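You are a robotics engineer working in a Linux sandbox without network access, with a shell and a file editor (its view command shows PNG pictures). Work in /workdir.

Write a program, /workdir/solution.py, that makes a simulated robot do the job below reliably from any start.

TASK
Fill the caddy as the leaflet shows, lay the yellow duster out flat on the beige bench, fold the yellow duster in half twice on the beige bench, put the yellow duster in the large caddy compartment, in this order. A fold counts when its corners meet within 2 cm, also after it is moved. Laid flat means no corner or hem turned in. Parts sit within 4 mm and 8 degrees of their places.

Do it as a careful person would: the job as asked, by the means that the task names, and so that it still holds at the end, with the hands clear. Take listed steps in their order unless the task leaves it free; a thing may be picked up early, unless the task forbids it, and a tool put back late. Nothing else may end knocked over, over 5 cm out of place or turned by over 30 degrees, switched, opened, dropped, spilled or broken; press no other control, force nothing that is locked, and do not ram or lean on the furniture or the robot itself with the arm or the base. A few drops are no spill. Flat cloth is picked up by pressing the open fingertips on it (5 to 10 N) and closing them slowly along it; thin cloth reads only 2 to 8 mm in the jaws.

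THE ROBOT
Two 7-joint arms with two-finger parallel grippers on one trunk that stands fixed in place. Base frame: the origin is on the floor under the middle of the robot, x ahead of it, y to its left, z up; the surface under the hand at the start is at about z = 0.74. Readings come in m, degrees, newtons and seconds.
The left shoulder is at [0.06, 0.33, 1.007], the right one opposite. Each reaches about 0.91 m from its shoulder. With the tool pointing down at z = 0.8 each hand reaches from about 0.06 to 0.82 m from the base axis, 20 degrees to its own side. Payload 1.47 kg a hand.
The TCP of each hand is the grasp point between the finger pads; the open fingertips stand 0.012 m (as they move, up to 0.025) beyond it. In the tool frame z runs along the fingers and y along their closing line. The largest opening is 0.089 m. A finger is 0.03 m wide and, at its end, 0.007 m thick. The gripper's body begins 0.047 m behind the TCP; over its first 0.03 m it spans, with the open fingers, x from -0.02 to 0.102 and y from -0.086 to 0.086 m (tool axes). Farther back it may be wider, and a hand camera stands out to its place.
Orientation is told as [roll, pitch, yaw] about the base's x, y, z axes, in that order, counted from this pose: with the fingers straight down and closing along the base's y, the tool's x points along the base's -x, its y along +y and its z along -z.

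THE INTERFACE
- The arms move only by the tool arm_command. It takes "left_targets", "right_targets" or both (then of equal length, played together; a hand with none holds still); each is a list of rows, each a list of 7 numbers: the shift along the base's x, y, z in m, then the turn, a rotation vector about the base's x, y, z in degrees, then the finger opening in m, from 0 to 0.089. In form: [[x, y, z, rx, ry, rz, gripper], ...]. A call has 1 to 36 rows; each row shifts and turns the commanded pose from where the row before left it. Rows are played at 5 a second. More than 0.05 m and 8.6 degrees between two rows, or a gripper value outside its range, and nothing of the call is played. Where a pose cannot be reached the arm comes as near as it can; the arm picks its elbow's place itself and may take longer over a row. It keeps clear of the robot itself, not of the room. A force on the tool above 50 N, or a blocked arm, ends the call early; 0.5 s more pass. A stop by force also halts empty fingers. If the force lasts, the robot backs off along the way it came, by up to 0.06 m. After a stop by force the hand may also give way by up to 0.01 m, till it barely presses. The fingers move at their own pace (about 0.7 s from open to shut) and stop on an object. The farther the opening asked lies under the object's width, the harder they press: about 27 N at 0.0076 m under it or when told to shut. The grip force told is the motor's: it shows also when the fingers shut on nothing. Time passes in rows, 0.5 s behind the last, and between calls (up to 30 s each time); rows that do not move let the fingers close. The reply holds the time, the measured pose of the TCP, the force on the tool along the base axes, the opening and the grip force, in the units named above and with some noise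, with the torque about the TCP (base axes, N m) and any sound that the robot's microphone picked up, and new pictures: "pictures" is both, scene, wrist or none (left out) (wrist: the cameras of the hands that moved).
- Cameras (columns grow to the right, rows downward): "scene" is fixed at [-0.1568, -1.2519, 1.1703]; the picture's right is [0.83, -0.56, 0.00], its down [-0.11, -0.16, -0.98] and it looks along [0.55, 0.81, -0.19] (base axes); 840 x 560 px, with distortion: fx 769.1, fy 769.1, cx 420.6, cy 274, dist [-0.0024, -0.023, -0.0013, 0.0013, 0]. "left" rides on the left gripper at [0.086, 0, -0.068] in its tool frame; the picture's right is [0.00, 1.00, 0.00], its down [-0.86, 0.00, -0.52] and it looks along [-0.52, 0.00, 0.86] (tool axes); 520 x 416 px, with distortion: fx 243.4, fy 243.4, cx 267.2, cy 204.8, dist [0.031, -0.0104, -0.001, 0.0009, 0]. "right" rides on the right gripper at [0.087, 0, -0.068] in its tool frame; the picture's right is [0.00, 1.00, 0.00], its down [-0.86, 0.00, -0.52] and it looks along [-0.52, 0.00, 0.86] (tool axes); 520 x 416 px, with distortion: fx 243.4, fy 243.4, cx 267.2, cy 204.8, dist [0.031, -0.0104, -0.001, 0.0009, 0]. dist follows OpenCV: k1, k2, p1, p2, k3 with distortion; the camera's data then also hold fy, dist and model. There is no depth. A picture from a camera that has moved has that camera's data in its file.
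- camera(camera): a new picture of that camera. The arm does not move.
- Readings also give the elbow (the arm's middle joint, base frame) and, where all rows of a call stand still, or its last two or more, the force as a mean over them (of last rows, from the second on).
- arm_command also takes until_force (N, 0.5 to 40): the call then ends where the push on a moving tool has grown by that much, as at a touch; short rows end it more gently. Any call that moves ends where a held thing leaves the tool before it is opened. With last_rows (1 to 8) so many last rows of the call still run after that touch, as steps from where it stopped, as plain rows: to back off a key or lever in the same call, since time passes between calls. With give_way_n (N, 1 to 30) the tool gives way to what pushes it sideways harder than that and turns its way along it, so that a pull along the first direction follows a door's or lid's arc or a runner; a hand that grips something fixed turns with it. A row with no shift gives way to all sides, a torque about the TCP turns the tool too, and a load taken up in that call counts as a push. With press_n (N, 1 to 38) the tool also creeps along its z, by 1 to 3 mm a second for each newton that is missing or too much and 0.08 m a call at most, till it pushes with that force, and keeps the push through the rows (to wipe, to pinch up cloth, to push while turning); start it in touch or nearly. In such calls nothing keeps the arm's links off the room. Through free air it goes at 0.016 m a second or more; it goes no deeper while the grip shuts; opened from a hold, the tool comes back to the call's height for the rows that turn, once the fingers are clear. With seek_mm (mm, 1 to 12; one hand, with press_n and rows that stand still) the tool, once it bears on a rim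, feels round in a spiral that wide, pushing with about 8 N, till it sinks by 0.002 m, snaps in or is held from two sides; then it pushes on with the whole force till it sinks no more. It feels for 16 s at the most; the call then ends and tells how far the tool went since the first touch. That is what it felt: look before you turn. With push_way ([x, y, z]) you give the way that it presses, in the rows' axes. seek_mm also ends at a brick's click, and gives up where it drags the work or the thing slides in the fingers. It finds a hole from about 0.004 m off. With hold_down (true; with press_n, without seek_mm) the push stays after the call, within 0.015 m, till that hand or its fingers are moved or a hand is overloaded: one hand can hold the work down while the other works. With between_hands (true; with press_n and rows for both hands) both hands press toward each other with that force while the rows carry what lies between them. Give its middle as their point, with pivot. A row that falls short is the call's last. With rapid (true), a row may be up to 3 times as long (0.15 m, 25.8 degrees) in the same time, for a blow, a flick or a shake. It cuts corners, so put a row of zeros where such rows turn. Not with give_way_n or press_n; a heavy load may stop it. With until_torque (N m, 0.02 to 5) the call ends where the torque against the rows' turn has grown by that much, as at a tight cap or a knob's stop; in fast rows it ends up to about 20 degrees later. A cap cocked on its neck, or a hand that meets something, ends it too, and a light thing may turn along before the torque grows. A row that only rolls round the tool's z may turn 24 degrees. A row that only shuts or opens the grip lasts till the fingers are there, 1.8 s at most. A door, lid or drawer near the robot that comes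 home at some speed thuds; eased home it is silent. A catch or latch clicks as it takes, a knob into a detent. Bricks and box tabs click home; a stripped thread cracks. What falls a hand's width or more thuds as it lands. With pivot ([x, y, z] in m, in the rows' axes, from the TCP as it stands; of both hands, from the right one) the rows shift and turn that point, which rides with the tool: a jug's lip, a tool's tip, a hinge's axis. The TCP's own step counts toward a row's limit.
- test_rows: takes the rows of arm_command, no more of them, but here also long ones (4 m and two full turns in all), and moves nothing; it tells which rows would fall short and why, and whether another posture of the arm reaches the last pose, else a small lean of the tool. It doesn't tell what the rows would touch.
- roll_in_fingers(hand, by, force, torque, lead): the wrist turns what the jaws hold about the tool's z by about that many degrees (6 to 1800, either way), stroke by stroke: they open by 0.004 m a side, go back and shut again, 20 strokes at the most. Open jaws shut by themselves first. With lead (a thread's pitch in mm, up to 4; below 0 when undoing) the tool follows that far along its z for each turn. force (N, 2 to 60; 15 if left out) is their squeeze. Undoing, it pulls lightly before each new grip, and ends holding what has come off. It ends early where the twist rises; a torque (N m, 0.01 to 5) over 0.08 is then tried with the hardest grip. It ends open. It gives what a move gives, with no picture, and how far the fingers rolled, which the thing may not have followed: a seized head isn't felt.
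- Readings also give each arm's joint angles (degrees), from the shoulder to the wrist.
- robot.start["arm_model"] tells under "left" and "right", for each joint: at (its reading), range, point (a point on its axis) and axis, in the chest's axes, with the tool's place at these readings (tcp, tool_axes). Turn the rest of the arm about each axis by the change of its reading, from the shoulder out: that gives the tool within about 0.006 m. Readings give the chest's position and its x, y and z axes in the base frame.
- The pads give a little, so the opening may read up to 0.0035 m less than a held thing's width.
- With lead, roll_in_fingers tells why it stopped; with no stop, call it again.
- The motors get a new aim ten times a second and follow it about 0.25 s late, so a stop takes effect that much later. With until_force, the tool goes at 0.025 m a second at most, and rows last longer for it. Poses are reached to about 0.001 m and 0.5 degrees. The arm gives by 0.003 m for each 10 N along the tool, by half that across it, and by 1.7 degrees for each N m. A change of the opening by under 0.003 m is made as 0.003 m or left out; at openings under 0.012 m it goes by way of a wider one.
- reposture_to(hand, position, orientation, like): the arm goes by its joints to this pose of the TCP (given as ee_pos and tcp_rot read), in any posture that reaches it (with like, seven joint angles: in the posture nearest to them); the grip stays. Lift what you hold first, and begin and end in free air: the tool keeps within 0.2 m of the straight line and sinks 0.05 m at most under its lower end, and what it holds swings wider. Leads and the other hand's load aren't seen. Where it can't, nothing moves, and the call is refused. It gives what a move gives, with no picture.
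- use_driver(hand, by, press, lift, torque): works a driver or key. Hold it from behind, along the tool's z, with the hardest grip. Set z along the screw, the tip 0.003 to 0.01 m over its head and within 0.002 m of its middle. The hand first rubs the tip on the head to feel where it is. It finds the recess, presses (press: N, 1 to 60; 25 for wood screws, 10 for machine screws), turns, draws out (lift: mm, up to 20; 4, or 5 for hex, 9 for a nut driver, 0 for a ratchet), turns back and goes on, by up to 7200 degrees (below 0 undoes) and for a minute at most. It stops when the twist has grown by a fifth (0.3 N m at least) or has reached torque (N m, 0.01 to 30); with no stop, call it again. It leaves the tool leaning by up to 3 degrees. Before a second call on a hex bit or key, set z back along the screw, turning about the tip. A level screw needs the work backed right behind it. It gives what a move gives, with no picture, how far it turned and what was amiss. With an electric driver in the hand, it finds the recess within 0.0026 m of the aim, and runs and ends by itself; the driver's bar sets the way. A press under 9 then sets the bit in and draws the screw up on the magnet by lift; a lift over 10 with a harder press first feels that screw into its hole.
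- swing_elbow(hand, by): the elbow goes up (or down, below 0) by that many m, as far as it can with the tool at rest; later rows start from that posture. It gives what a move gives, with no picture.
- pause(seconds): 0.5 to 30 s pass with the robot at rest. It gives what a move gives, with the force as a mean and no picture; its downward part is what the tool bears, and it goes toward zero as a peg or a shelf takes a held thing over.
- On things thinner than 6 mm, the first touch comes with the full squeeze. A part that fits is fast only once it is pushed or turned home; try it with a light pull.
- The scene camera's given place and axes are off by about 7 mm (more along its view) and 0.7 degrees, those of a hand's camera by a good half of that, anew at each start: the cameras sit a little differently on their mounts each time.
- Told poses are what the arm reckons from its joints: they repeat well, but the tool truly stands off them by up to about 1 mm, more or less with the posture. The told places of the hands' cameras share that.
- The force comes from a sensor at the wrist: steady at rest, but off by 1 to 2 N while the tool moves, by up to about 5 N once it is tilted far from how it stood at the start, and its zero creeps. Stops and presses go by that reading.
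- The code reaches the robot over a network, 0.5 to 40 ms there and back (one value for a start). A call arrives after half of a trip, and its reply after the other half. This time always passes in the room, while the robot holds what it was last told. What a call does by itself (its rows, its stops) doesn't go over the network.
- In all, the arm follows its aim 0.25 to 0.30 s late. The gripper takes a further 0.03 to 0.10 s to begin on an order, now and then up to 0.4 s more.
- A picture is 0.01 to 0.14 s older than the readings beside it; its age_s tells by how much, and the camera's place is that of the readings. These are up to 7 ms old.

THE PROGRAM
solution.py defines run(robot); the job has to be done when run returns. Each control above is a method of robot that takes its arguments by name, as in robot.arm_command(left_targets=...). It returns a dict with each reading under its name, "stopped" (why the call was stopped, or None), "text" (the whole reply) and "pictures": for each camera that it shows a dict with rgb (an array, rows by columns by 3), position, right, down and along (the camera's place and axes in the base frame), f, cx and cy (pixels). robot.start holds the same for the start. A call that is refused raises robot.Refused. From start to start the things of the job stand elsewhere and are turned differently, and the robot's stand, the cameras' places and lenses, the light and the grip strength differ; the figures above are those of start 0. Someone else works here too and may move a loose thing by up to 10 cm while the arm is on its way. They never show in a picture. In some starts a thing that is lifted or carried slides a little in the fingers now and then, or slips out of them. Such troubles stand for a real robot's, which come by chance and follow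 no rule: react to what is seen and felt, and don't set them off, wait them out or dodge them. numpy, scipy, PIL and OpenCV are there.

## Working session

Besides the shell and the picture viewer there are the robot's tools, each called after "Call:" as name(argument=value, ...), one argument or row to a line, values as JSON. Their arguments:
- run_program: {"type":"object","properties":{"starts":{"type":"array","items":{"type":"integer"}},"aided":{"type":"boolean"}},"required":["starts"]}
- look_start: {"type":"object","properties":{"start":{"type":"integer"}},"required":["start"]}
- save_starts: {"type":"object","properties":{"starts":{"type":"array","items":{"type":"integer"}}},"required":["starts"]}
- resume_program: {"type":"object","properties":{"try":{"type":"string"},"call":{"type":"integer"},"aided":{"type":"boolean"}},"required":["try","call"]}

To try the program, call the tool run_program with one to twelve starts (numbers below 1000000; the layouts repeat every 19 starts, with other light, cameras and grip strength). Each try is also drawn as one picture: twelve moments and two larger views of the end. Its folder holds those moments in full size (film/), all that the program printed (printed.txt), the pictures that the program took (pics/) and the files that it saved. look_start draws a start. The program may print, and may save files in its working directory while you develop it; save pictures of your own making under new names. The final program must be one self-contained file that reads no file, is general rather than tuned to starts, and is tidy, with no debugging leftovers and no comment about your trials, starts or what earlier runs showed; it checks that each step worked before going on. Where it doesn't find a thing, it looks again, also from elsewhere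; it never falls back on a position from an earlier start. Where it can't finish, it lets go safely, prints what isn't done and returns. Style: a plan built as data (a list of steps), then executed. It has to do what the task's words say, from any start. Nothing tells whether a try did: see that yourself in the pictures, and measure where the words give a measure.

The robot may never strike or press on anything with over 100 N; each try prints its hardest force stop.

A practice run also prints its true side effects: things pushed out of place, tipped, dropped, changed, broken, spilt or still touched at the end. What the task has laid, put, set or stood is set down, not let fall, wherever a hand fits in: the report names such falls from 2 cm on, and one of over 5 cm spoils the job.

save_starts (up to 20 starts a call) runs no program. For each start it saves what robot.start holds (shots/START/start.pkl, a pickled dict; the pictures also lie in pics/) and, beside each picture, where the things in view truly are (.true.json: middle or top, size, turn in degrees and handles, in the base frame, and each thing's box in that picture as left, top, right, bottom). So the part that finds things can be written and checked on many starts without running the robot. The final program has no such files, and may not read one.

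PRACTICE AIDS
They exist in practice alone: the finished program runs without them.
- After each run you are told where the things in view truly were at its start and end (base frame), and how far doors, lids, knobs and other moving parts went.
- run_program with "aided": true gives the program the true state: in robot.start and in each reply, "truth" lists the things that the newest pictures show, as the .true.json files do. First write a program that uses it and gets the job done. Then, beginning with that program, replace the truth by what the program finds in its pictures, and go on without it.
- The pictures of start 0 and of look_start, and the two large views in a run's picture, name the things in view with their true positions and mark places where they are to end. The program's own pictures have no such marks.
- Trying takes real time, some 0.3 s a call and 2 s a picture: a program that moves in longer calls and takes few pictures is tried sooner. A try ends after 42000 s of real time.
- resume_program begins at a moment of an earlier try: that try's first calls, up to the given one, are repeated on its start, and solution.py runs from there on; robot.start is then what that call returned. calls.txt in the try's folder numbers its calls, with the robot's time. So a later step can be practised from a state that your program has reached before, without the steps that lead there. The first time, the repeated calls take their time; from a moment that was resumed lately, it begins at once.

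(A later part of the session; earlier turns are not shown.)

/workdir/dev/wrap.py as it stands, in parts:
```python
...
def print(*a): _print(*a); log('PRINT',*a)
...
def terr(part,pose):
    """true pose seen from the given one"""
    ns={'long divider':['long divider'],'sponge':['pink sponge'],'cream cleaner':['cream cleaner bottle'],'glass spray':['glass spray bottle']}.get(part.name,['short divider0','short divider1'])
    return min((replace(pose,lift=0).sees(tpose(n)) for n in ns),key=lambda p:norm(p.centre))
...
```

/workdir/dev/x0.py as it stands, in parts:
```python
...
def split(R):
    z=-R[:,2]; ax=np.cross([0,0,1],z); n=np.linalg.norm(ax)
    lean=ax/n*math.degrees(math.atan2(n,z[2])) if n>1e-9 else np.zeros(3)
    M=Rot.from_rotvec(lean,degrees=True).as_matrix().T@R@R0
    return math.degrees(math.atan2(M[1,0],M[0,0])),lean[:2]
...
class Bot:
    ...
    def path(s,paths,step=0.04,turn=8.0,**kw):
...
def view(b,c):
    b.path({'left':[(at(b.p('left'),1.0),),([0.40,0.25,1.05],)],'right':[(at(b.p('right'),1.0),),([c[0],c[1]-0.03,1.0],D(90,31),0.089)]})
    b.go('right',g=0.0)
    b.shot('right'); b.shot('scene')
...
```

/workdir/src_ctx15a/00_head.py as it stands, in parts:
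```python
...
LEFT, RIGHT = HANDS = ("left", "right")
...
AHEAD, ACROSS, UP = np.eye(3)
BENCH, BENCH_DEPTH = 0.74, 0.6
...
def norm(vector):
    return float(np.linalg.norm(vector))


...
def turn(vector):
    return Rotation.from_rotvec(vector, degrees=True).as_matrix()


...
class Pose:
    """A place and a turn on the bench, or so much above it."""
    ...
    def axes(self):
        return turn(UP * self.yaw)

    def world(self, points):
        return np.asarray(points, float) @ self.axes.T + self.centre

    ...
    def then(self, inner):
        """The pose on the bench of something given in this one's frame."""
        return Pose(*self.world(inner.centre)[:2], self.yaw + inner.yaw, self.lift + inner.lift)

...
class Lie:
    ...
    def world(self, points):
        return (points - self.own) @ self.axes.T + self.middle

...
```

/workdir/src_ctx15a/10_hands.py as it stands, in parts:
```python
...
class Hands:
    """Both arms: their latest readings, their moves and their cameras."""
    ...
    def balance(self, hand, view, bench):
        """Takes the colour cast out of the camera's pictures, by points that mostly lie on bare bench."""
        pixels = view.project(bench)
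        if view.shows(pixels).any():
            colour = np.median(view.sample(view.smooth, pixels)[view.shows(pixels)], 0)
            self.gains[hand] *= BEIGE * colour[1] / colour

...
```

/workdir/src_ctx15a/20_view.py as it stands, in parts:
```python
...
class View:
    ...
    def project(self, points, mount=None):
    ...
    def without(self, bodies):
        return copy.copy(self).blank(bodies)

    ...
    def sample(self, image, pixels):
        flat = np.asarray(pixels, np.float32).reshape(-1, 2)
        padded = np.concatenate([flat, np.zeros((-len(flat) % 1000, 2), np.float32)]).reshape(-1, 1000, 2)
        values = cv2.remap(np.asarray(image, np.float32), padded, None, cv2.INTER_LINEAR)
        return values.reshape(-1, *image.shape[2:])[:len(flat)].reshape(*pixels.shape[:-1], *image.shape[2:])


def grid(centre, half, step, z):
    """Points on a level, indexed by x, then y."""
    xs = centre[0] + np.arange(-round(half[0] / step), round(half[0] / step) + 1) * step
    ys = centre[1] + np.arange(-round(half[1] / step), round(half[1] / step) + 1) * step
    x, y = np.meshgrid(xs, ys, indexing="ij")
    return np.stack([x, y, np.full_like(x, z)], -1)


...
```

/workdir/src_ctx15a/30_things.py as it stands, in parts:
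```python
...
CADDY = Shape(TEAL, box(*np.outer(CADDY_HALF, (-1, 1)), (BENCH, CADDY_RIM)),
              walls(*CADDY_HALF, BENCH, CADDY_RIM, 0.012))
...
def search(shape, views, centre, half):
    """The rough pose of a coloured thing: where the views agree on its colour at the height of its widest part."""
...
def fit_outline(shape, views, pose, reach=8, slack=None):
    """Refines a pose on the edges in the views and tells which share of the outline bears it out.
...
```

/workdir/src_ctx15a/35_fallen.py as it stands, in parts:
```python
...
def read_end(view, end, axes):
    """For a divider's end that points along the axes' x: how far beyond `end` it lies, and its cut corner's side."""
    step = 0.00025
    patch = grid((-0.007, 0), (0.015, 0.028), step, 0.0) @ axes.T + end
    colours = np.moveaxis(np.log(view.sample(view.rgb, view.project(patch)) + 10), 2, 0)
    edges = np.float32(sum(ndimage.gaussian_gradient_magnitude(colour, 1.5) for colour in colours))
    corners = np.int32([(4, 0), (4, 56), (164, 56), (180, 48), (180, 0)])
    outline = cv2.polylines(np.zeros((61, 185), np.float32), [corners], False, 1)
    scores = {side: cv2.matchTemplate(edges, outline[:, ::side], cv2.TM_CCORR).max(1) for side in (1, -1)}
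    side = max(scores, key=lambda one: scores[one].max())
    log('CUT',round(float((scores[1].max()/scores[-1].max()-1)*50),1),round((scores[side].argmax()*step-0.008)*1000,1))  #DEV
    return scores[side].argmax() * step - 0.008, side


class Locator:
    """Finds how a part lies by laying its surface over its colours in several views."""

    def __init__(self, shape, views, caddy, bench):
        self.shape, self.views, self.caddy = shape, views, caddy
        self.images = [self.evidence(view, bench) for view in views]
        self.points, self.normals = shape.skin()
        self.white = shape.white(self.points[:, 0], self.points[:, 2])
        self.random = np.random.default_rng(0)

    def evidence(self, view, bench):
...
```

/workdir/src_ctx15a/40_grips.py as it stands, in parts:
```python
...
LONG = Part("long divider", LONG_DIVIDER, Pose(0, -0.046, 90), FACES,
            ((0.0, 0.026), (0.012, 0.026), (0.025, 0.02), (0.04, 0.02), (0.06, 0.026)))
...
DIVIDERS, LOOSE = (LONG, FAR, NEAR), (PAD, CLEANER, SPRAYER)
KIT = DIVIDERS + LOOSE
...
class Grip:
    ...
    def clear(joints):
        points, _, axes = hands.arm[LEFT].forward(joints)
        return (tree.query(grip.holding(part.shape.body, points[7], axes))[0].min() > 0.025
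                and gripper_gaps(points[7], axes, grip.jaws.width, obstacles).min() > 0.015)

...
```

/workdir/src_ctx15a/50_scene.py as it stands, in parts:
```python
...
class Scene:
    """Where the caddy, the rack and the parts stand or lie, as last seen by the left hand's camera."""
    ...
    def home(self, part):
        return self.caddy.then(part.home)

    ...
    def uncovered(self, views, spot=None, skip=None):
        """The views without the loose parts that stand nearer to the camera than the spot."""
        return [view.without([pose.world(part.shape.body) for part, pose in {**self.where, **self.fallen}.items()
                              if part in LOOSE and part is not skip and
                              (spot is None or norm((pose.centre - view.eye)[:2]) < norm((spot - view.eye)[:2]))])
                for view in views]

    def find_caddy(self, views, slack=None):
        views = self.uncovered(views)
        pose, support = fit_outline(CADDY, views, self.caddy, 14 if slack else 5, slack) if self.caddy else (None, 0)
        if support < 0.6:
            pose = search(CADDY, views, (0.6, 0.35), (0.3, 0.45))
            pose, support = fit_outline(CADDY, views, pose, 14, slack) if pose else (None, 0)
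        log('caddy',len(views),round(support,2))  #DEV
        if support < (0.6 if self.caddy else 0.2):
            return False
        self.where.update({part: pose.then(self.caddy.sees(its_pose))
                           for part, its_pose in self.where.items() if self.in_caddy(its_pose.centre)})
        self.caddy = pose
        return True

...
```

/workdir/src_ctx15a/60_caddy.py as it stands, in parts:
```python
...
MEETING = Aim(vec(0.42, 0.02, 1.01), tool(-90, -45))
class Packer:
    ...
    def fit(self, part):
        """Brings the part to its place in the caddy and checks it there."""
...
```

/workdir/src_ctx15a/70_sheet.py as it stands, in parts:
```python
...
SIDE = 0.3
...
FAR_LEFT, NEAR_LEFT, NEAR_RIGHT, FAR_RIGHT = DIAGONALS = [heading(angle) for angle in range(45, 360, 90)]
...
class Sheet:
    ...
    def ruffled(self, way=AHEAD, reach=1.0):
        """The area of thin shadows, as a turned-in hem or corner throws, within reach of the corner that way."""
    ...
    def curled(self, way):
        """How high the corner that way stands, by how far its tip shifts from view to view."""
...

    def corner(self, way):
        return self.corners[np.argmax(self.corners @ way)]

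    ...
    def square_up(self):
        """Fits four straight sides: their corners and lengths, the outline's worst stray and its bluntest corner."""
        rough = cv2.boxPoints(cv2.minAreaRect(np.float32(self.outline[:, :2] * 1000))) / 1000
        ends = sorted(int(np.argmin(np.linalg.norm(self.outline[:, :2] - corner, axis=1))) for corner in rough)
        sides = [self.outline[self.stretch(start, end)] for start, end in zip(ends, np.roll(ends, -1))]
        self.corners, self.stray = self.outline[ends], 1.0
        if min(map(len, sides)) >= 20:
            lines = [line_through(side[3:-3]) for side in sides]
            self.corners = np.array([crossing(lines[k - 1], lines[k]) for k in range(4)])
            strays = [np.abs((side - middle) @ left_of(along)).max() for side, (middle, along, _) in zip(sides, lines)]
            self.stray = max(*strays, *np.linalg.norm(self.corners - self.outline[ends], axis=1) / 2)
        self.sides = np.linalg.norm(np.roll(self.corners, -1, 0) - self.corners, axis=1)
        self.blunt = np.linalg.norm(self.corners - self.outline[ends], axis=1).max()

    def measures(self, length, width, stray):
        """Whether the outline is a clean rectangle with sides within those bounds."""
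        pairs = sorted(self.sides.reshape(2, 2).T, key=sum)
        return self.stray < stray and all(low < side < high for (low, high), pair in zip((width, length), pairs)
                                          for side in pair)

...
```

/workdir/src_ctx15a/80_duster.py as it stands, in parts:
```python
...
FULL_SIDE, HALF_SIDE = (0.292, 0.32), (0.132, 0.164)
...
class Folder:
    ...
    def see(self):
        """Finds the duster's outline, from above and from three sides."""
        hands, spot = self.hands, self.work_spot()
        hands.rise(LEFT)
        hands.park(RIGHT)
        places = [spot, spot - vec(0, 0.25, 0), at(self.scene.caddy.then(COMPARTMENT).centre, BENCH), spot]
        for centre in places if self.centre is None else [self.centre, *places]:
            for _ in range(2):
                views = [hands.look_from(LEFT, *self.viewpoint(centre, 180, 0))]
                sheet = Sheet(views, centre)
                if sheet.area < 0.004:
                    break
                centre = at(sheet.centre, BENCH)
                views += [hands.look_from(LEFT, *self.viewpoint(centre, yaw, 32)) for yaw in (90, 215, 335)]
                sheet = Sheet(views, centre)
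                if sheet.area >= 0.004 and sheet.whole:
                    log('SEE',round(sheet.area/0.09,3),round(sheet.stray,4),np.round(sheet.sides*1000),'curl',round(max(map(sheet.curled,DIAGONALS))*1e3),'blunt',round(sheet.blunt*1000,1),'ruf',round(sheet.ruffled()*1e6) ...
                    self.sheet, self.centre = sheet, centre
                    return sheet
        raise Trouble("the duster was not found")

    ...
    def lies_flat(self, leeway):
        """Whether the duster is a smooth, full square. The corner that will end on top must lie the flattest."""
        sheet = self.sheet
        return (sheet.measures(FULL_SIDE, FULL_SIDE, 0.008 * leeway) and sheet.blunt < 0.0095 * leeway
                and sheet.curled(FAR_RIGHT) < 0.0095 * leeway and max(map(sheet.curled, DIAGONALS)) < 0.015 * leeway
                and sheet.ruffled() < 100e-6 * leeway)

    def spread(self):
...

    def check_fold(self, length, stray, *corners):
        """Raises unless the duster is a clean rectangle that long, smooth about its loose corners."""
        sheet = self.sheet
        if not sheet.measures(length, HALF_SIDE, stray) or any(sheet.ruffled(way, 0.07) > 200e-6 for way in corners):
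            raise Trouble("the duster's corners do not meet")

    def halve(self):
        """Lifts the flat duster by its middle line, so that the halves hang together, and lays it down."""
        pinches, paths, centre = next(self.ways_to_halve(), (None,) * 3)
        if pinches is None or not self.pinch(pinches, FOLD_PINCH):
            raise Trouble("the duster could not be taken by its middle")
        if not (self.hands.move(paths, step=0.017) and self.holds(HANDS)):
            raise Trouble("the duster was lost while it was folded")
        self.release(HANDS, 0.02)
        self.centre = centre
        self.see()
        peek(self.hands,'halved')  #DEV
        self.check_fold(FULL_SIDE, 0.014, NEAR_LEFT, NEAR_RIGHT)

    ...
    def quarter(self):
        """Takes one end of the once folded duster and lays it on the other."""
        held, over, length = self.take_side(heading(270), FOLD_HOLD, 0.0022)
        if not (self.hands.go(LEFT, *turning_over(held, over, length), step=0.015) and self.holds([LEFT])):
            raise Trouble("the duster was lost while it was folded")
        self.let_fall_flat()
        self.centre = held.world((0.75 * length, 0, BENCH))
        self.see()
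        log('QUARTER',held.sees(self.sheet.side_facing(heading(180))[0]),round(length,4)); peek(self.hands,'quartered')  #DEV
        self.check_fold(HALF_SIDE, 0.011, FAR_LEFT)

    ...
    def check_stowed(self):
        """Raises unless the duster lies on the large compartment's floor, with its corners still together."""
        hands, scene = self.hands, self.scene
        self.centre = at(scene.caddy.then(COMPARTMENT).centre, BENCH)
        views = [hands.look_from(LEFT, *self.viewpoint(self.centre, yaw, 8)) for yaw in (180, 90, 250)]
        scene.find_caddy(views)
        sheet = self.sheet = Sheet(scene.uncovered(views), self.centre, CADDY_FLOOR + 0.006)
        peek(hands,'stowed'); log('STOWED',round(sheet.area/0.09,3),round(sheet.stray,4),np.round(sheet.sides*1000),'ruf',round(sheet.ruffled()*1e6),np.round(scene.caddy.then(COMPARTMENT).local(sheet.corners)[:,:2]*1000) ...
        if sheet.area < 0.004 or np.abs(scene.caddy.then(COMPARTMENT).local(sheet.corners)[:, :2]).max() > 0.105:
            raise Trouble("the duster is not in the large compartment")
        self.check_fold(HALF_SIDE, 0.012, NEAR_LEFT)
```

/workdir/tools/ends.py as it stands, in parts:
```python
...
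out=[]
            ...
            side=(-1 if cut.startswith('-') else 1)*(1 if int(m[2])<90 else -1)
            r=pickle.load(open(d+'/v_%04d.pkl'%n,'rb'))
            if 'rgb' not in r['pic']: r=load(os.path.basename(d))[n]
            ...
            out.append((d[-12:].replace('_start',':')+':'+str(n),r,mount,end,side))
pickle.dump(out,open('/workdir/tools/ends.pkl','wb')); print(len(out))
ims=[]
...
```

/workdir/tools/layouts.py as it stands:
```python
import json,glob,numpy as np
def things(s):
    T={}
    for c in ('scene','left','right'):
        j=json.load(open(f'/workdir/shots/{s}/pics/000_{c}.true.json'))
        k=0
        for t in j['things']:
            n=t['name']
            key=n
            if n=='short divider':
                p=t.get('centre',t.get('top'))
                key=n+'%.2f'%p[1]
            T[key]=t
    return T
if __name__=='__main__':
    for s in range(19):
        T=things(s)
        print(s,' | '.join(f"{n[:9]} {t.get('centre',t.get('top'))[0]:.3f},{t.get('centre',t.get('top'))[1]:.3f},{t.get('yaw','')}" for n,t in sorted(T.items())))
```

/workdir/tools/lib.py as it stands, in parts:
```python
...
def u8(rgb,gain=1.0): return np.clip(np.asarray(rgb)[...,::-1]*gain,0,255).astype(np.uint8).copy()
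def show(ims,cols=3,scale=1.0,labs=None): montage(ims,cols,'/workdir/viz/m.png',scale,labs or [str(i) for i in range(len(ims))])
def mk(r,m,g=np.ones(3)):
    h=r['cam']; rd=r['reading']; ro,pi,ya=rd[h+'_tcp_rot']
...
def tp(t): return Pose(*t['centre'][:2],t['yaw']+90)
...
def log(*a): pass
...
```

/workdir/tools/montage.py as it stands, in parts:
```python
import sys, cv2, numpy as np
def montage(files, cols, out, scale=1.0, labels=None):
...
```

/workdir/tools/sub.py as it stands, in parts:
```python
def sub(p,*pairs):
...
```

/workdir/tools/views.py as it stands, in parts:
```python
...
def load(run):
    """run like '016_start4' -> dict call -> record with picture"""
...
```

View /workdir/viz/m.png

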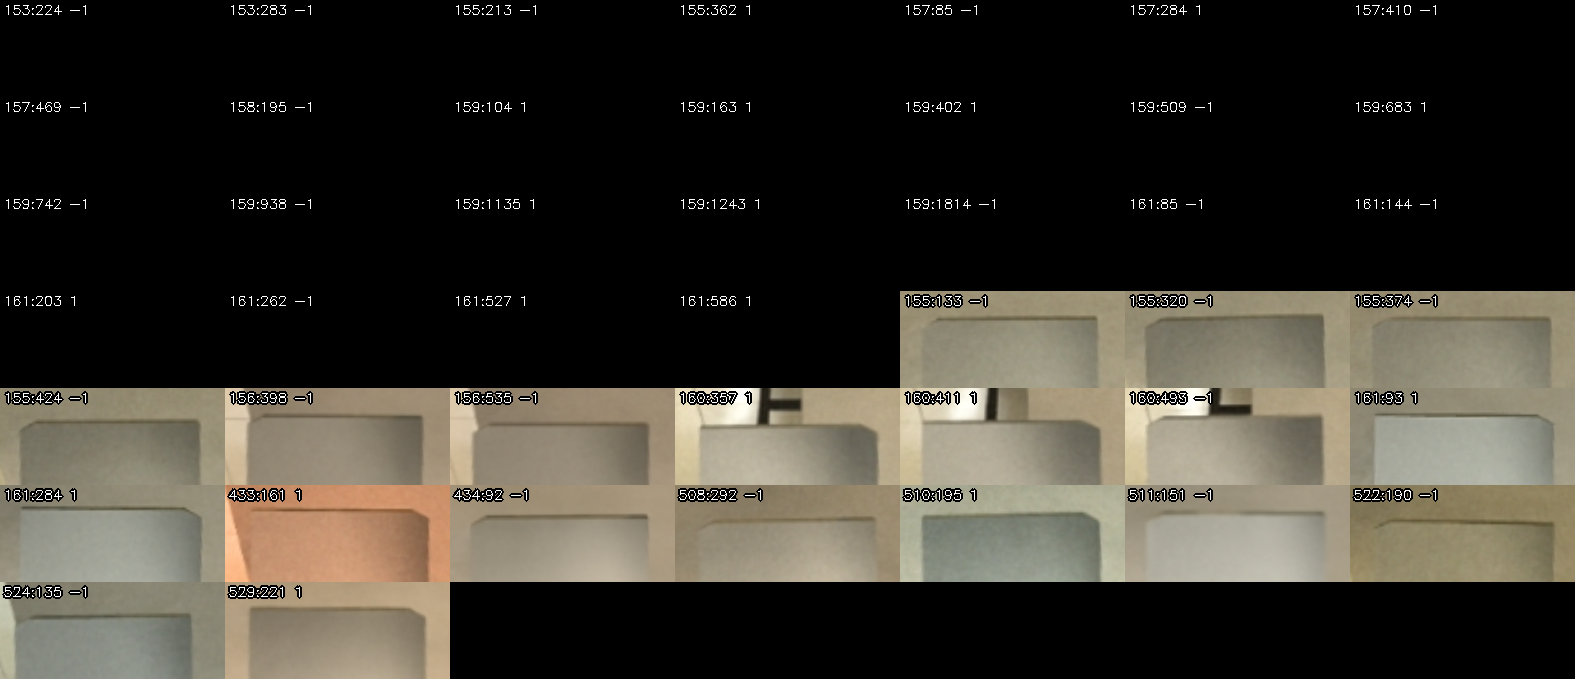

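```bash
cd /workdir/tools; python ends.py 074 087 089 090 >/dev/null; cat > a.py <<'E'
from lib import *
D=pickle.load(open('ends.pkl','rb')); step=0.00025
def patch_of(view,end,axes,a):
    patch = grid((-0.007, 0), (0.015, 0.028), step, 0.0) @ (axes@turn(UP*a)).T + end
    return np.moveaxis(np.log(view.sample(view.rgb, view.project(patch)) + 10), 2, 0)
def v1(view,end,axes,sig=1.5,root=1.0,angles=np.arange(-5,5.1,0.5)):
    corners = np.int32([(4, 0), (4, 56), (164, 56), (180, 48), (180, 0)])
    outline = cv2.polylines(np.zeros((61, 185), np.float32), [corners], False, 1); best={1:0,-1:0}
    for a in angles:
        edges = np.float32(sum(ndimage.gaussian_gradient_magnitude(c, sig) for c in patch_of(view,end,axes,a)))**root
        for s in best: best[s]=max(best[s],cv2.matchTemplate(edges, outline[:, ::s], cv2.TM_CCORR).max())
    return (best[1]/best[-1]-1)*50
def v2(view,end,axes,sig=1.5,signed=True):
    """find the outline without its corners, then compare the slanted gradient at both corners"""
    t=np.zeros((61,185),np.float32); t[:44,4]=t[:44,180]=t[56,24:161]=1; opts=[]
    for a in np.arange(-5,5.1,0.5):
        P=patch_of(view,end,axes,a)
        edges = np.float32(sum(ndimage.gaussian_gradient_magnitude(c, sig) for c in P))**0.5
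        sc=cv2.matchTemplate(edges,t,cv2.TM_CCORR); opts.append((sc.max(),np.unravel_index(sc.argmax(),sc.shape),P))
    _,(i,j),P=max(opts,key=lambda o:o[0]); i+=56; out={}
    G=np.array([ndimage.gaussian_filter(c,sig,order=(1,0)) for c in P])
    for s in (1,-1):
        c=j+92+s*88; k=np.arange(-5,6)[:,None]
        samp=lambda u,drop: np.array([ndimage.map_coordinates(g,[i+k-drop,(c-s*u)+0*k],order=1) for g in G])
        u=np.arange(20,36); ref=samp(u,0*u).mean(2); u=np.arange(2,10)
        cut,sq=(np.sum(ref*samp(u,d).mean(2)) for d in ((16-u)/2,0*u))
        out[s]=(cut-sq,np.sum(ref**2))
    return (out[1][0]-out[-1][0])/(out[1][1]+out[-1][1])*5 if signed else (out[1][0]/out[1][1]-out[-1][0]/out[-1][1])*2.5
rng=np.random.default_rng(0)
def views(blur,noise):
    for name,r,mount,end,side in D:
        r={**r,'pic':dict(r['pic'])}; im=np.float32(r['pic']['rgb'])
        if blur: im=np.clip(cv2.GaussianBlur(im,(0,0),blur)+rng.normal(size=im.shape)*noise,0,255)
        r['pic']['rgb']=im; yield mk(r,mount),end,side
for nm,f in dict(old=partial(v1,angles=[0]),rot=v1,root=partial(v1,root=0.5),v2=v2,v2n=partial(v2,signed=False)).items():
    for b,n in ((0,0),(0.7,3)):
        print(nm,b,sorted(round(float(f(v,e,MEETING.axes)*s),1) for v,e,s in views(b,n)))
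E
python a.py
```

```text
old 0 [-0.7, 0.1, 2.1, 2.1, 2.4, 2.6, 2.8, 3.0, 3.0, 3.4, 3.9, 3.9, 4.0, 4.7, 4.8, 4.8, 4.9, 5.2, 5.5]
old 0.7 [-0.4, -0.1, 1.0, 1.9, 2.0, 2.0, 2.1, 2.1, 2.8, 2.8, 3.7, 3.8, 4.0, 4.1, 4.3, 4.4, 4.7, 4.9, 5.1]
rot 0 [-0.6, 1.9, 2.1, 2.6, 2.6, 2.7, 2.8, 3.4, 3.4, 3.5, 3.9, 4.0, 4.1, 4.1, 4.2, 4.7, 4.8, 5.0, 5.2]
rot 0.7 [-0.9, 1.5, 1.6, 1.9, 2.0, 2.0, 2.2, 2.6, 2.7, 3.0, 3.9, 3.9, 4.0, 4.0, 4.0, 4.1, 4.3, 4.5, 4.5]
root 0 [0.0, 1.5, 1.7, 1.7, 1.8, 1.9, 2.3, 2.3, 2.3, 2.5, 2.7, 2.9, 2.9, 2.9, 2.9, 3.1, 3.2, 3.5, 3.6]
root 0.7 [-0.2, 0.9, 1.1, 1.2, 1.3, 1.3, 1.5, 1.7, 1.8, 2.3, 2.3, 2.4, 2.4, 2.5, 2.6, 2.7, 2.8, 2.9, 3.0]
v2 0 [1.6, 2.4, 2.4, 2.8, 3.4, 3.5, 3.5, 3.8, 4.0, 4.0, 4.1, 4.1, 4.3, 4.4, 4.4, 4.4, 4.5, 4.6, 5.1]
v2 0.7 [1.5, 2.4, 2.5, 2.6, 2.9, 2.9, 3.1, 3.3, 3.5, 3.7, 3.7, 3.8, 3.9, 3.9, 3.9, 4.1, 4.1, 4.3, 5.1]
v2n 0 [2.0, 2.2, 2.7, 2.8, 3.1, 3.1, 3.3, 3.6, 3.6, 3.8, 4.0, 4.1, 4.2, 4.3, 4.3, 4.3, 4.4, 4.7, 5.6]
v2n 0.7 [1.6, 1.7, 2.3, 2.4, 2.4, 2.7, 3.1, 3.2, 3.4, 3.5, 3.5, 3.6, 3.8, 3.8, 3.8, 4.2, 4.2, 4.4, 4.6]
```

```bash
cd /workdir; cat > tools/a.py <<'E'
import sys; sys.path.insert(0,'tools')
from sub import sub
s=open('src/35_fallen.py').read()
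old=s[s.index('    step = 0.00025\n'):s.index('\n\nclass Locator')]
sub('35_fallen.py',(old,'''    step, outline, fits = 0.00025, np.zeros((62, 177), np.float32), []
    outline[:44, [0, -1]] = outline[56, 20:-20] = 1
    for angle in np.arange(-5, 5.1, 0.5):
        patch = grid((-0.007, 0), (0.015, 0.028), step, 0.0) @ (axes @ turn(UP * angle)).T + end
        colours = cv2.GaussianBlur(np.log(view.sample(view.rgb, view.project(patch)) + 10), (0, 0), 1.5)
        along, across = np.gradient(colours, axis=(0, 1))
        scores = cv2.matchTemplate(np.sqrt(np.hypot(along, across).sum(2)), outline, cv2.TM_CCORR)
        row, column = np.unravel_index(scores.argmax(), scores.shape)
        fits.append((scores.max(), row * step - 0.008, along[row:, column:column + outline.shape[1]]))
    _, beyond, slopes = max(fits, key=lambda fit: fit[0])

    def slanting(side):
        """How much better the end's edge runs into that corner at a slant than straight."""
        corner, rows, columns = slopes[:, ::-side], np.arange(51, 62)[:, None], np.arange(2, 10, 2)
        edge = corner[rows, np.arange(20, 36)].mean(1)
        return (edge * (corner[rows - 8 + columns // 2, columns] - corner[rows, columns]).mean(1)).sum()

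    log('CUT',round(float(slanting(1)-slanting(-1))*1000,1),round(beyond*1000,1),round(float(slanting(1))*1000,1),round(float(slanting(-1))*1000,1))  #DEV
    return beyond, max((1, -1), key=slanting)
'''))
sub('70_sheet.py',("""        self.blunt = np.linalg.norm(self.corners - self.outline[ends], axis=1).max()
""",""),
('''their corners and lengths, the outline's worst stray and its bluntest corner."""''','''their corners and lengths, and how far the outline strays from them."""'''),
('''    def corner(self, way):
''','''    def blunt(self, way):
        """How far the outline stays short of the corner that way."""
        return np.linalg.norm(self.outline - self.corner(way), axis=1).min()

    def corner(self, way):
'''))
sub('80_duster.py',("""        sheet = self.sheet
        return (sheet.measures(FULL_SIDE, FULL_SIDE, 0.008 * leeway) and sheet.blunt < 0.0095 * leeway
                and sheet.curled(FAR_RIGHT) < 0.0095 * leeway and max(map(sheet.curled, DIAGONALS)) < 0.015 * leeway
                and sheet.ruffled() < 100e-6 * leeway)
""","""        sheet, side = self.sheet, (SIDE - 0.0045 * leeway, FULL_SIDE[1])
        return (sheet.measures(side, side, 0.008 * leeway) and sheet.curled(FAR_RIGHT) < 0.0095 * leeway
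                and all(sheet.blunt(way) < 0.009 * leeway and sheet.curled(way) < 0.015 * leeway for way in DIAGONALS)
                and sheet.ruffled() < 100e-6 * leeway)
"""),
("round(sheet.blunt*1000,1)","round(max(map(sheet.blunt,DIAGONALS))*1000,1)"),
('''    def check_fold(self, length, stray, *corners):
        """Raises unless the duster is a clean rectangle that long, smooth about its loose corners."""
        sheet = self.sheet
        if not sheet.measures(length, HALF_SIDE, stray) or any(sheet.ruffled(way, 0.07) > 200e-6 for way in corners):
''','''    def check_fold(self, length, *corners):
        """Raises unless the duster is a clean rectangle that long, sharp and smooth at its loose corners."""
        sheet = self.sheet
        if not (sheet.measures(length, HALF_SIDE, 0.015)
                and all(sheet.blunt(way) < 0.009 and sheet.ruffled(way, 0.07) < 200e-6 for way in corners)):
'''),
("self.check_fold(FULL_SIDE, 0.014, ","self.check_fold(FULL_SIDE, "),("self.check_fold(HALF_SIDE, 0.011, ","self.check_fold(HALF_SIDE, "),("self.check_fold(HALF_SIDE, 0.012, ","self.check_fold(HALF_SIDE, "))
E
python tools/a.py; cd tools; cat > a.py <<'E'
from lib import *
import lib
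D=pickle.load(open('ends.pkl','rb'))
print([(round(b*1000,1),s*side) for name,r,mount,end,side in D for b,s in [read_end(mk(r,mount),end,MEETING.axes)] for b in [float(b)]])
d=load('090_start530'); m=np.array([-0.002048, -0.002241, 0.004143, 0.2030, -0.2553, 0.4074])
V=[mk(d[n],m) for n in range(369,385,3)]
p=search(CADDY,V,(0.6,0.35),(0.3,0.45)); print(p, fit_outline(CADDY,V,p,14))
class S(Scene): pass
s=S(None); s.caddy=Pose(.5125,.3811,-.93); s.where={q:s.home(q) for q in KIT[:5]}
U=s.uncovered(V); print(fit_outline(CADDY,U,s.caddy,5)); p=search(CADDY,U,(0.6,0.35),(0.3,0.45)); print(p, fit_outline(CADDY,U,p,14))
show([u8(v.rgb*(0.5+0.5*v.clear[...,None])) for v in U],3,0.8)
E
python a.py
```

```text
[(1.7, 1), (2.0, 1), (1.7, 1), (0.3, 1), (1.5, 1), (-0.5, 1), (-0.7, 1), (0.3, 1), (1.2, 1), (0.8, 1), (1.7, 1), (2.3, 1), (0.8, 1), (-1.3, 1), (1.0, 1), (0.5, 1), (-1.7, 1), (-1.0, 1), (1.7, 1)]
Pose(x=np.float64(0.512), y=np.float64(0.49), yaw=-2, lift=0.0) (Pose(x=np.float64(0.5117638273487561), y=np.float64(0.4872788548416178), yaw=np.float64(-1.329698171871142), lift=0.0), 0.5062217194570136)
(Pose(x=np.float64(0.5094179123763658), y=np.float64(0.38515262343543616), yaw=np.float64(-1.2987808411342538), lift=0.0), 0.4384017758046615)
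Pose(x=np.float64(0.512), y=np.float64(0.494), yaw=-2, lift=0.0) (Pose(x=np.float64(0.5119771465213688), y=np.float64(0.4963739314925539), yaw=np.float64(-1.3312917292429087), lift=0.0), 0.5404388714733542)
```

View /workdir/viz/m.png

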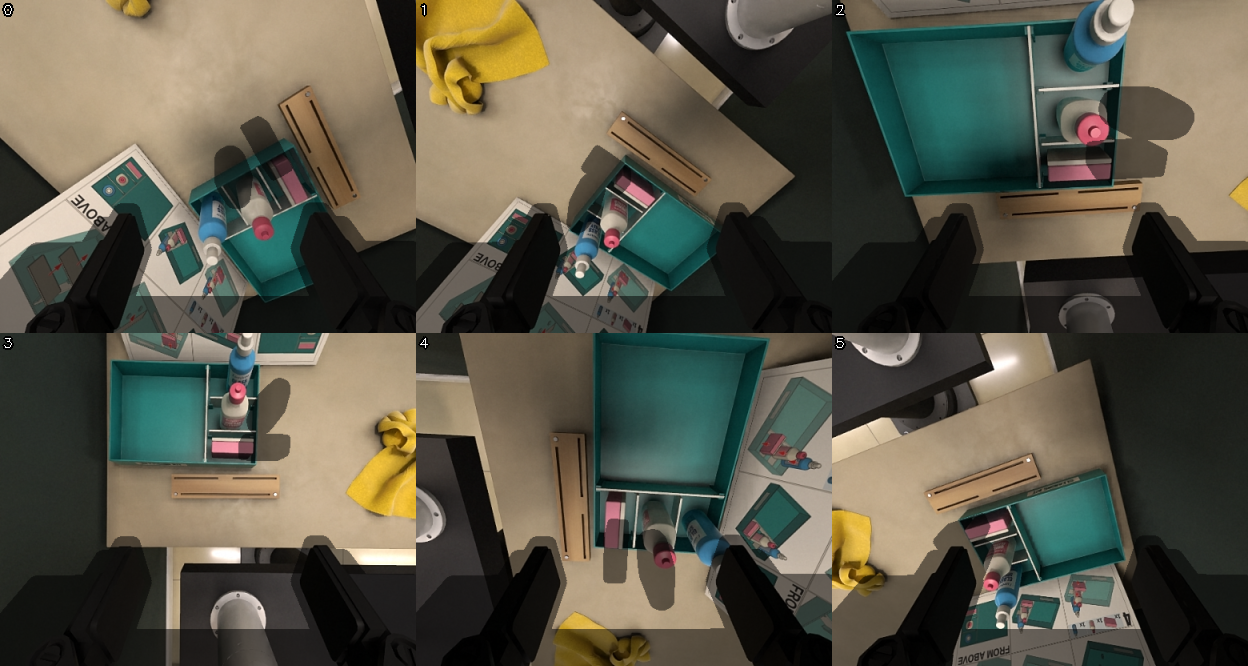

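```bash
cd /workdir; cat > tools/a.py <<'E'
import sys; sys.path.insert(0,'tools')
from sub import sub
sub('50_scene.py',('''        views = self.uncovered(views)
        pose, support = fit_outline(CADDY, views, self.caddy, 14 if slack else 5, slack) if self.caddy else (None, 0)
        if support < 0.6:
            pose = search(CADDY, views, (0.6, 0.35), (0.3, 0.45))
            pose, support = fit_outline(CADDY, views, pose, 14, slack) if pose else (None, 0)
''','''        """Finds the caddy where it was, or else by its colour; what stands in it goes along."""
        views = self.uncovered(views)
        fits = [fit_outline(CADDY, views, self.caddy, 14 if slack else 5, slack) if self.caddy else (None, 0)]
        rough = search(CADDY, views, (0.6, 0.35), (0.3, 0.45)) if fits[0][1] < 0.7 else None
        if rough:
            shifts = np.linspace(-0.08, 0.08, 9) if self.where and not slack else [0.0]
            fits += [fit_outline(CADDY, views, rough.then(Pose(0, y, 0)), 14, slack) for y in shifts]
        pose, support = max(fits, key=lambda fit: fit[1])
'''))
E
python tools/a.py; cat runs/08[79]*/log.txt | grep "^caddy 1 " | awk '{print $3}' | sort -n | head -30 | tr '\n' ' '; cd tools; cat > mv.py <<'E'
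from lib import *
import re,os,time
rng=np.random.default_rng(0); res={}
for f in sorted(glob.glob('/workdir/runs/089_*/log.txt')):
    L=open(f).read().split('\n'); d=os.path.dirname(f)
    mount=np.array(eval(re.search(r'\[.*?\]',next(l for l in L if l.startswith('MOUNT')))[0])); k=0
    for l in L:
        if l.startswith('STEP put'): k+=1
        m=re.match(r'  #(\d+) camera left (sight_caddy|stow)',l)
        if not m: continue
        r=pickle.load(open(d+'/v_%04d.pkl'%int(m[1]),'rb')); T={t['name']:t for t in r['truth']}; true=tp(T['caddy'])
        v=mk(r,mount); hs=[t for t in r['truth'] if 'centre' in t and t['centre'][2]>0.84 and t['name']!='leaflet']
        if k<=6 and hs: sh=KIT[k-1].shape; v=v.without([replace(tp(hs[0]),lift=hs[0]['centre'][2]-sh.middle[2]).world(sh.body)])
        for kind,off in (('none',Pose(0.001,0,0)),('along',Pose(0,rng.choice([-1,1])*rng.uniform(0.02,0.1),0)),('any',Pose(*rng.uniform(-0.07,0.07,2),rng.uniform(-10,10)))):
            s=Scene(None); s.caddy=true.then(off); s.where={q:s.home(q) for q in KIT[:k-1]} or {LONG:Pose(0,0,0)}
            ok=s.find_caddy([v]); e=norm(s.caddy.centre-true.centre)
            o='miss' if not ok else 'ok' if e<0.003 else 'WRONG'
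            res.setdefault((m[2],kind),[]).append(o)
            if o=='WRONG': print(d[-3:],m[1],k,kind,round(e*1000),end='; ')
print()
for k,v in res.items(): print(k,{o:v.count(o) for o in set(v)})
E
time python mv.py
```

```text
0.07 0.41 0.51 0.53 0.59 0.59 0.59 0.59 0.59 0.59 0.6 0.6 0.6 0.6 0.6 0.6 0.6 0.61 0.61 0.61 0.61 0.61 0.61 0.62 0.62 0.63 0.63 0.63 0.63 0.64 508 455 4 along 68; 508 545 6 none 3; 508 545 6 along 3; 508 545 6 any 3; 510 114 3 along 35; 510 206 3 along 24; 511 76 2 along 77; 511 448 6 none 52; 511 448 6 along 4; 511 448 6 any 4; 512 40 1 along 6; 512 40 1 any 6; 512 76 2 along 97; 513 151 4 along 100; 513 234 6 none 4; 514 229 6 along 11; 514 229 6 any 11; 515 361 6 none 7; 515 361 6 along 5; 515 361 6 any 7; 515 363 6 none 5; 515 363 6 along 5; 515 363 6 any 5; 516 262 6 along 10; 516 262 6 any 10; 517 371 6 none 4; 517 371 6 any 3; 518 73 2 along 52; 518 146 4 along 98; 518 146 4 any 98; 519 40 1 along 3; 519 40 1 any 3; 519 79 2 along 77; 519 301 6 any 5; 520 132 2 along 86; 520 172 3 along 75; 520 172 3 any 71; 520 359 6 none 7; 520 359 6 along 7; 520 359 6 any 7; 
('sight_caddy', 'none') {'WRONG': 7, 'miss': 1, 'ok': 72}
('sight_caddy', 'along') {'WRONG': 20, 'miss': 5, 'ok': 55}
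('sight_caddy', 'any') {'WRONG': 13, 'miss': 3, 'ok': 64}
('stow', 'none') {'miss': 6, 'ok': 7}
('stow', 'along') {'miss': 10, 'ok': 3}
('stow', 'any') {'miss': 7, 'ok': 6}
real	1m46.993s
user	1m45.391s
sys	0m0.129s
```

```bash
cd /workdir/tools; cat > mv.py <<'E'
from lib import *
import lib,re,os,time
rng=np.random.default_rng(0); res={}; sup={}
def lg(*a):
    if a[0]=='caddy': lib.last=a[2]
lib.log=lg
for f in sorted(glob.glob('/workdir/runs/089_*/log.txt')):
    L=open(f).read().split('\n'); d=os.path.dirname(f); ld=lambda n:pickle.load(open(d+'/v_%04d.pkl'%n,'rb'))
    mount=np.array(eval(re.search(r'\[.*?\]',next(l for l in L if l.startswith('MOUNT')))[0])); k=0; cams=[]; gains=None
    for l in L:
        if l.startswith('STEP put'): k+=1
        m=re.match(r'  #(\d+) camera left (\S+)',l)
        if m:
            cams.append(int(m[1])); tag=m[2]
            if gains is None:
                r=ld(cams[0]); H=Hands.__new__(Hands); H.gains={LEFT:np.ones(3)}
                H.balance(LEFT,mk(r,mount),tp([t for t in r['truth'] if t['name']=='caddy'][0]).world(grid((-0.02, -0.22), (0.12, 0.05), 0.005, BENCH))); gains=H.gains[LEFT]
        kind='sight' if m and tag.startswith('sight') else 'stow' if m and tag.startswith('stow') else 'three' if l.startswith('caddy 3') and k else 'see' if l.startswith('SEE') else None
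        if kind not in sys.argv[1:] or kind in('see','three') and rng.random()<0.6: continue
        R=[ld(n) for n in cams[-{'three':3,'see':4}.get(kind,1):]]; T={t['name']:t for r in R for t in r['truth']}
        if 'caddy' not in T: continue
        true=tp(T['caddy']); V=[mk(r,mount,gains) for r in R]
        hs=[t for t in R[0]['truth'] if 'centre' in t and t['centre'][2]>0.84 and t['name']!='leaflet']
        if kind=='sight' and hs: sh=KIT[k-1].shape; V=[V[0].without([replace(tp(hs[0]),lift=hs[0]['centre'][2]-sh.middle[2]).world(sh.body)])]
        for how,off in (('none',Pose(0.001,0,0)),('along',Pose(0,rng.choice([-1,1])*rng.uniform(0.02,0.1),0)),('any',Pose(*rng.uniform(-0.07,0.07,2),rng.uniform(-10,10)))):
            s=Scene(None); s.caddy=true.then(off); s.where={q:s.home(q) for q in KIT[:k-(kind=='sight')]}
            for q,n in zip(LOOSE,('pink sponge','cream cleaner bottle','glass spray bottle')):
                if q not in s.where and n in T and T[n]['centre'][2]<0.84: s.where[q]=tp(T[n])
            ok=s.find_caddy(V); e=norm(s.caddy.centre-true.centre)
            o='miss' if not ok else 'ok' if e<0.003 else 'off' if e<0.012 else 'WRONG'
            res.setdefault((kind,how),[]).append(o); sup.setdefault((kind,how,o),[]).append(lib.last)
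            if o!='ok' and how=='none': print(d[-3:],cams[-1],k,kind,o,round(e*1000),end='; ')
print()
for k,v in res.items(): print(k,{o:(v.count(o),*np.percentile(sup[k+(o,)],[0,50,100]).round(2).tolist()) for o in set(v)})
E
(python mv.py sight stow > /tmp/m1 &  python mv.py see three > /tmp/m2; wait); cat /tmp/m1 /tmp/m2
```

```text
508 543 6 sight miss 1; 508 545 6 sight off 3; 510 530 7 stow miss 1; 511 448 6 sight WRONG 25; 512 447 7 stow miss 1; 513 234 6 sight off 3; 514 421 7 stow miss 1; 515 361 6 sight off 7; 515 363 6 sight off 5; 515 599 7 stow miss 1; 516 455 7 stow miss 1; 517 371 6 sight off 4; 518 517 7 stow miss 1; 520 359 6 sight off 8; 
('sight', 'none') {'ok': (72, 0.72, 0.99, 1.0), 'miss': (1, 0.55, 0.55, 0.55), 'WRONG': (1, 0.63, 0.63, 0.63), 'off': (6, 0.62, 0.75, 0.84)}
('sight', 'along') {'ok': (56, 0.75, 0.99, 1.0), 'WRONG': (10, 0.71, 0.78, 0.84), 'off': (9, 0.62, 0.77, 0.89), 'miss': (5, 0.43, 0.49, 0.57)}
('sight', 'any') {'ok': (63, 0.77, 0.99, 1.0), 'miss': (3, 0.5, 0.53, 0.58), 'WRONG': (2, 0.8, 0.82, 0.85), 'off': (12, 0.64, 0.8, 0.89)}
('stow', 'none') {'ok': (7, 0.6, 0.61, 0.64), 'miss': (6, 0.59, 0.6, 0.6)}
('stow', 'along') {'ok': (2, 0.61, 0.62, 0.63), 'miss': (11, 0.29, 0.32, 0.6)}
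('stow', 'any') {'ok': (5, 0.6, 0.61, 0.63), 'miss': (8, 0.13, 0.59, 0.6)}
508 607 6 see off 4; 508 633 6 see off 4; 508 659 6 see off 4; 508 728 6 see off 4; 513 362 6 see off 3; 513 430 7 see off 3; 515 445 6 see off 5; 515 471 6 see off 4; 515 497 6 see off 4; 515 566 6 see off 4; 
('three', 'none') {'ok': (42, 0.78, 0.98, 1.0)}
('three', 'along') {'ok': (39, 0.76, 0.92, 1.0), 'miss': (3, 0.42, 0.46, 0.46)}
('three', 'any') {'ok': (38, 0.76, 0.93, 1.0), 'miss': (4, 0.03, 0.2, 0.37)}
('see', 'none') {'off': (10, 0.85, 0.98, 1.0), 'ok': (32, 0.7, 0.94, 1.0)}
('see', 'along') {'ok': (7, 0.77, 1.0, 1.0), 'WRONG': (2, 0.61, 0.8, 1.0), 'miss': (33, 0.0, 0.28, 0.53)}
('see', 'any') {'ok': (8, 0.85, 0.91, 1.0), 'off': (4, 0.79, 0.9, 1.0), 'WRONG': (2, 0.61, 0.64, 0.67), 'miss': (28, 0.0, 0.15, 0.53)}
```

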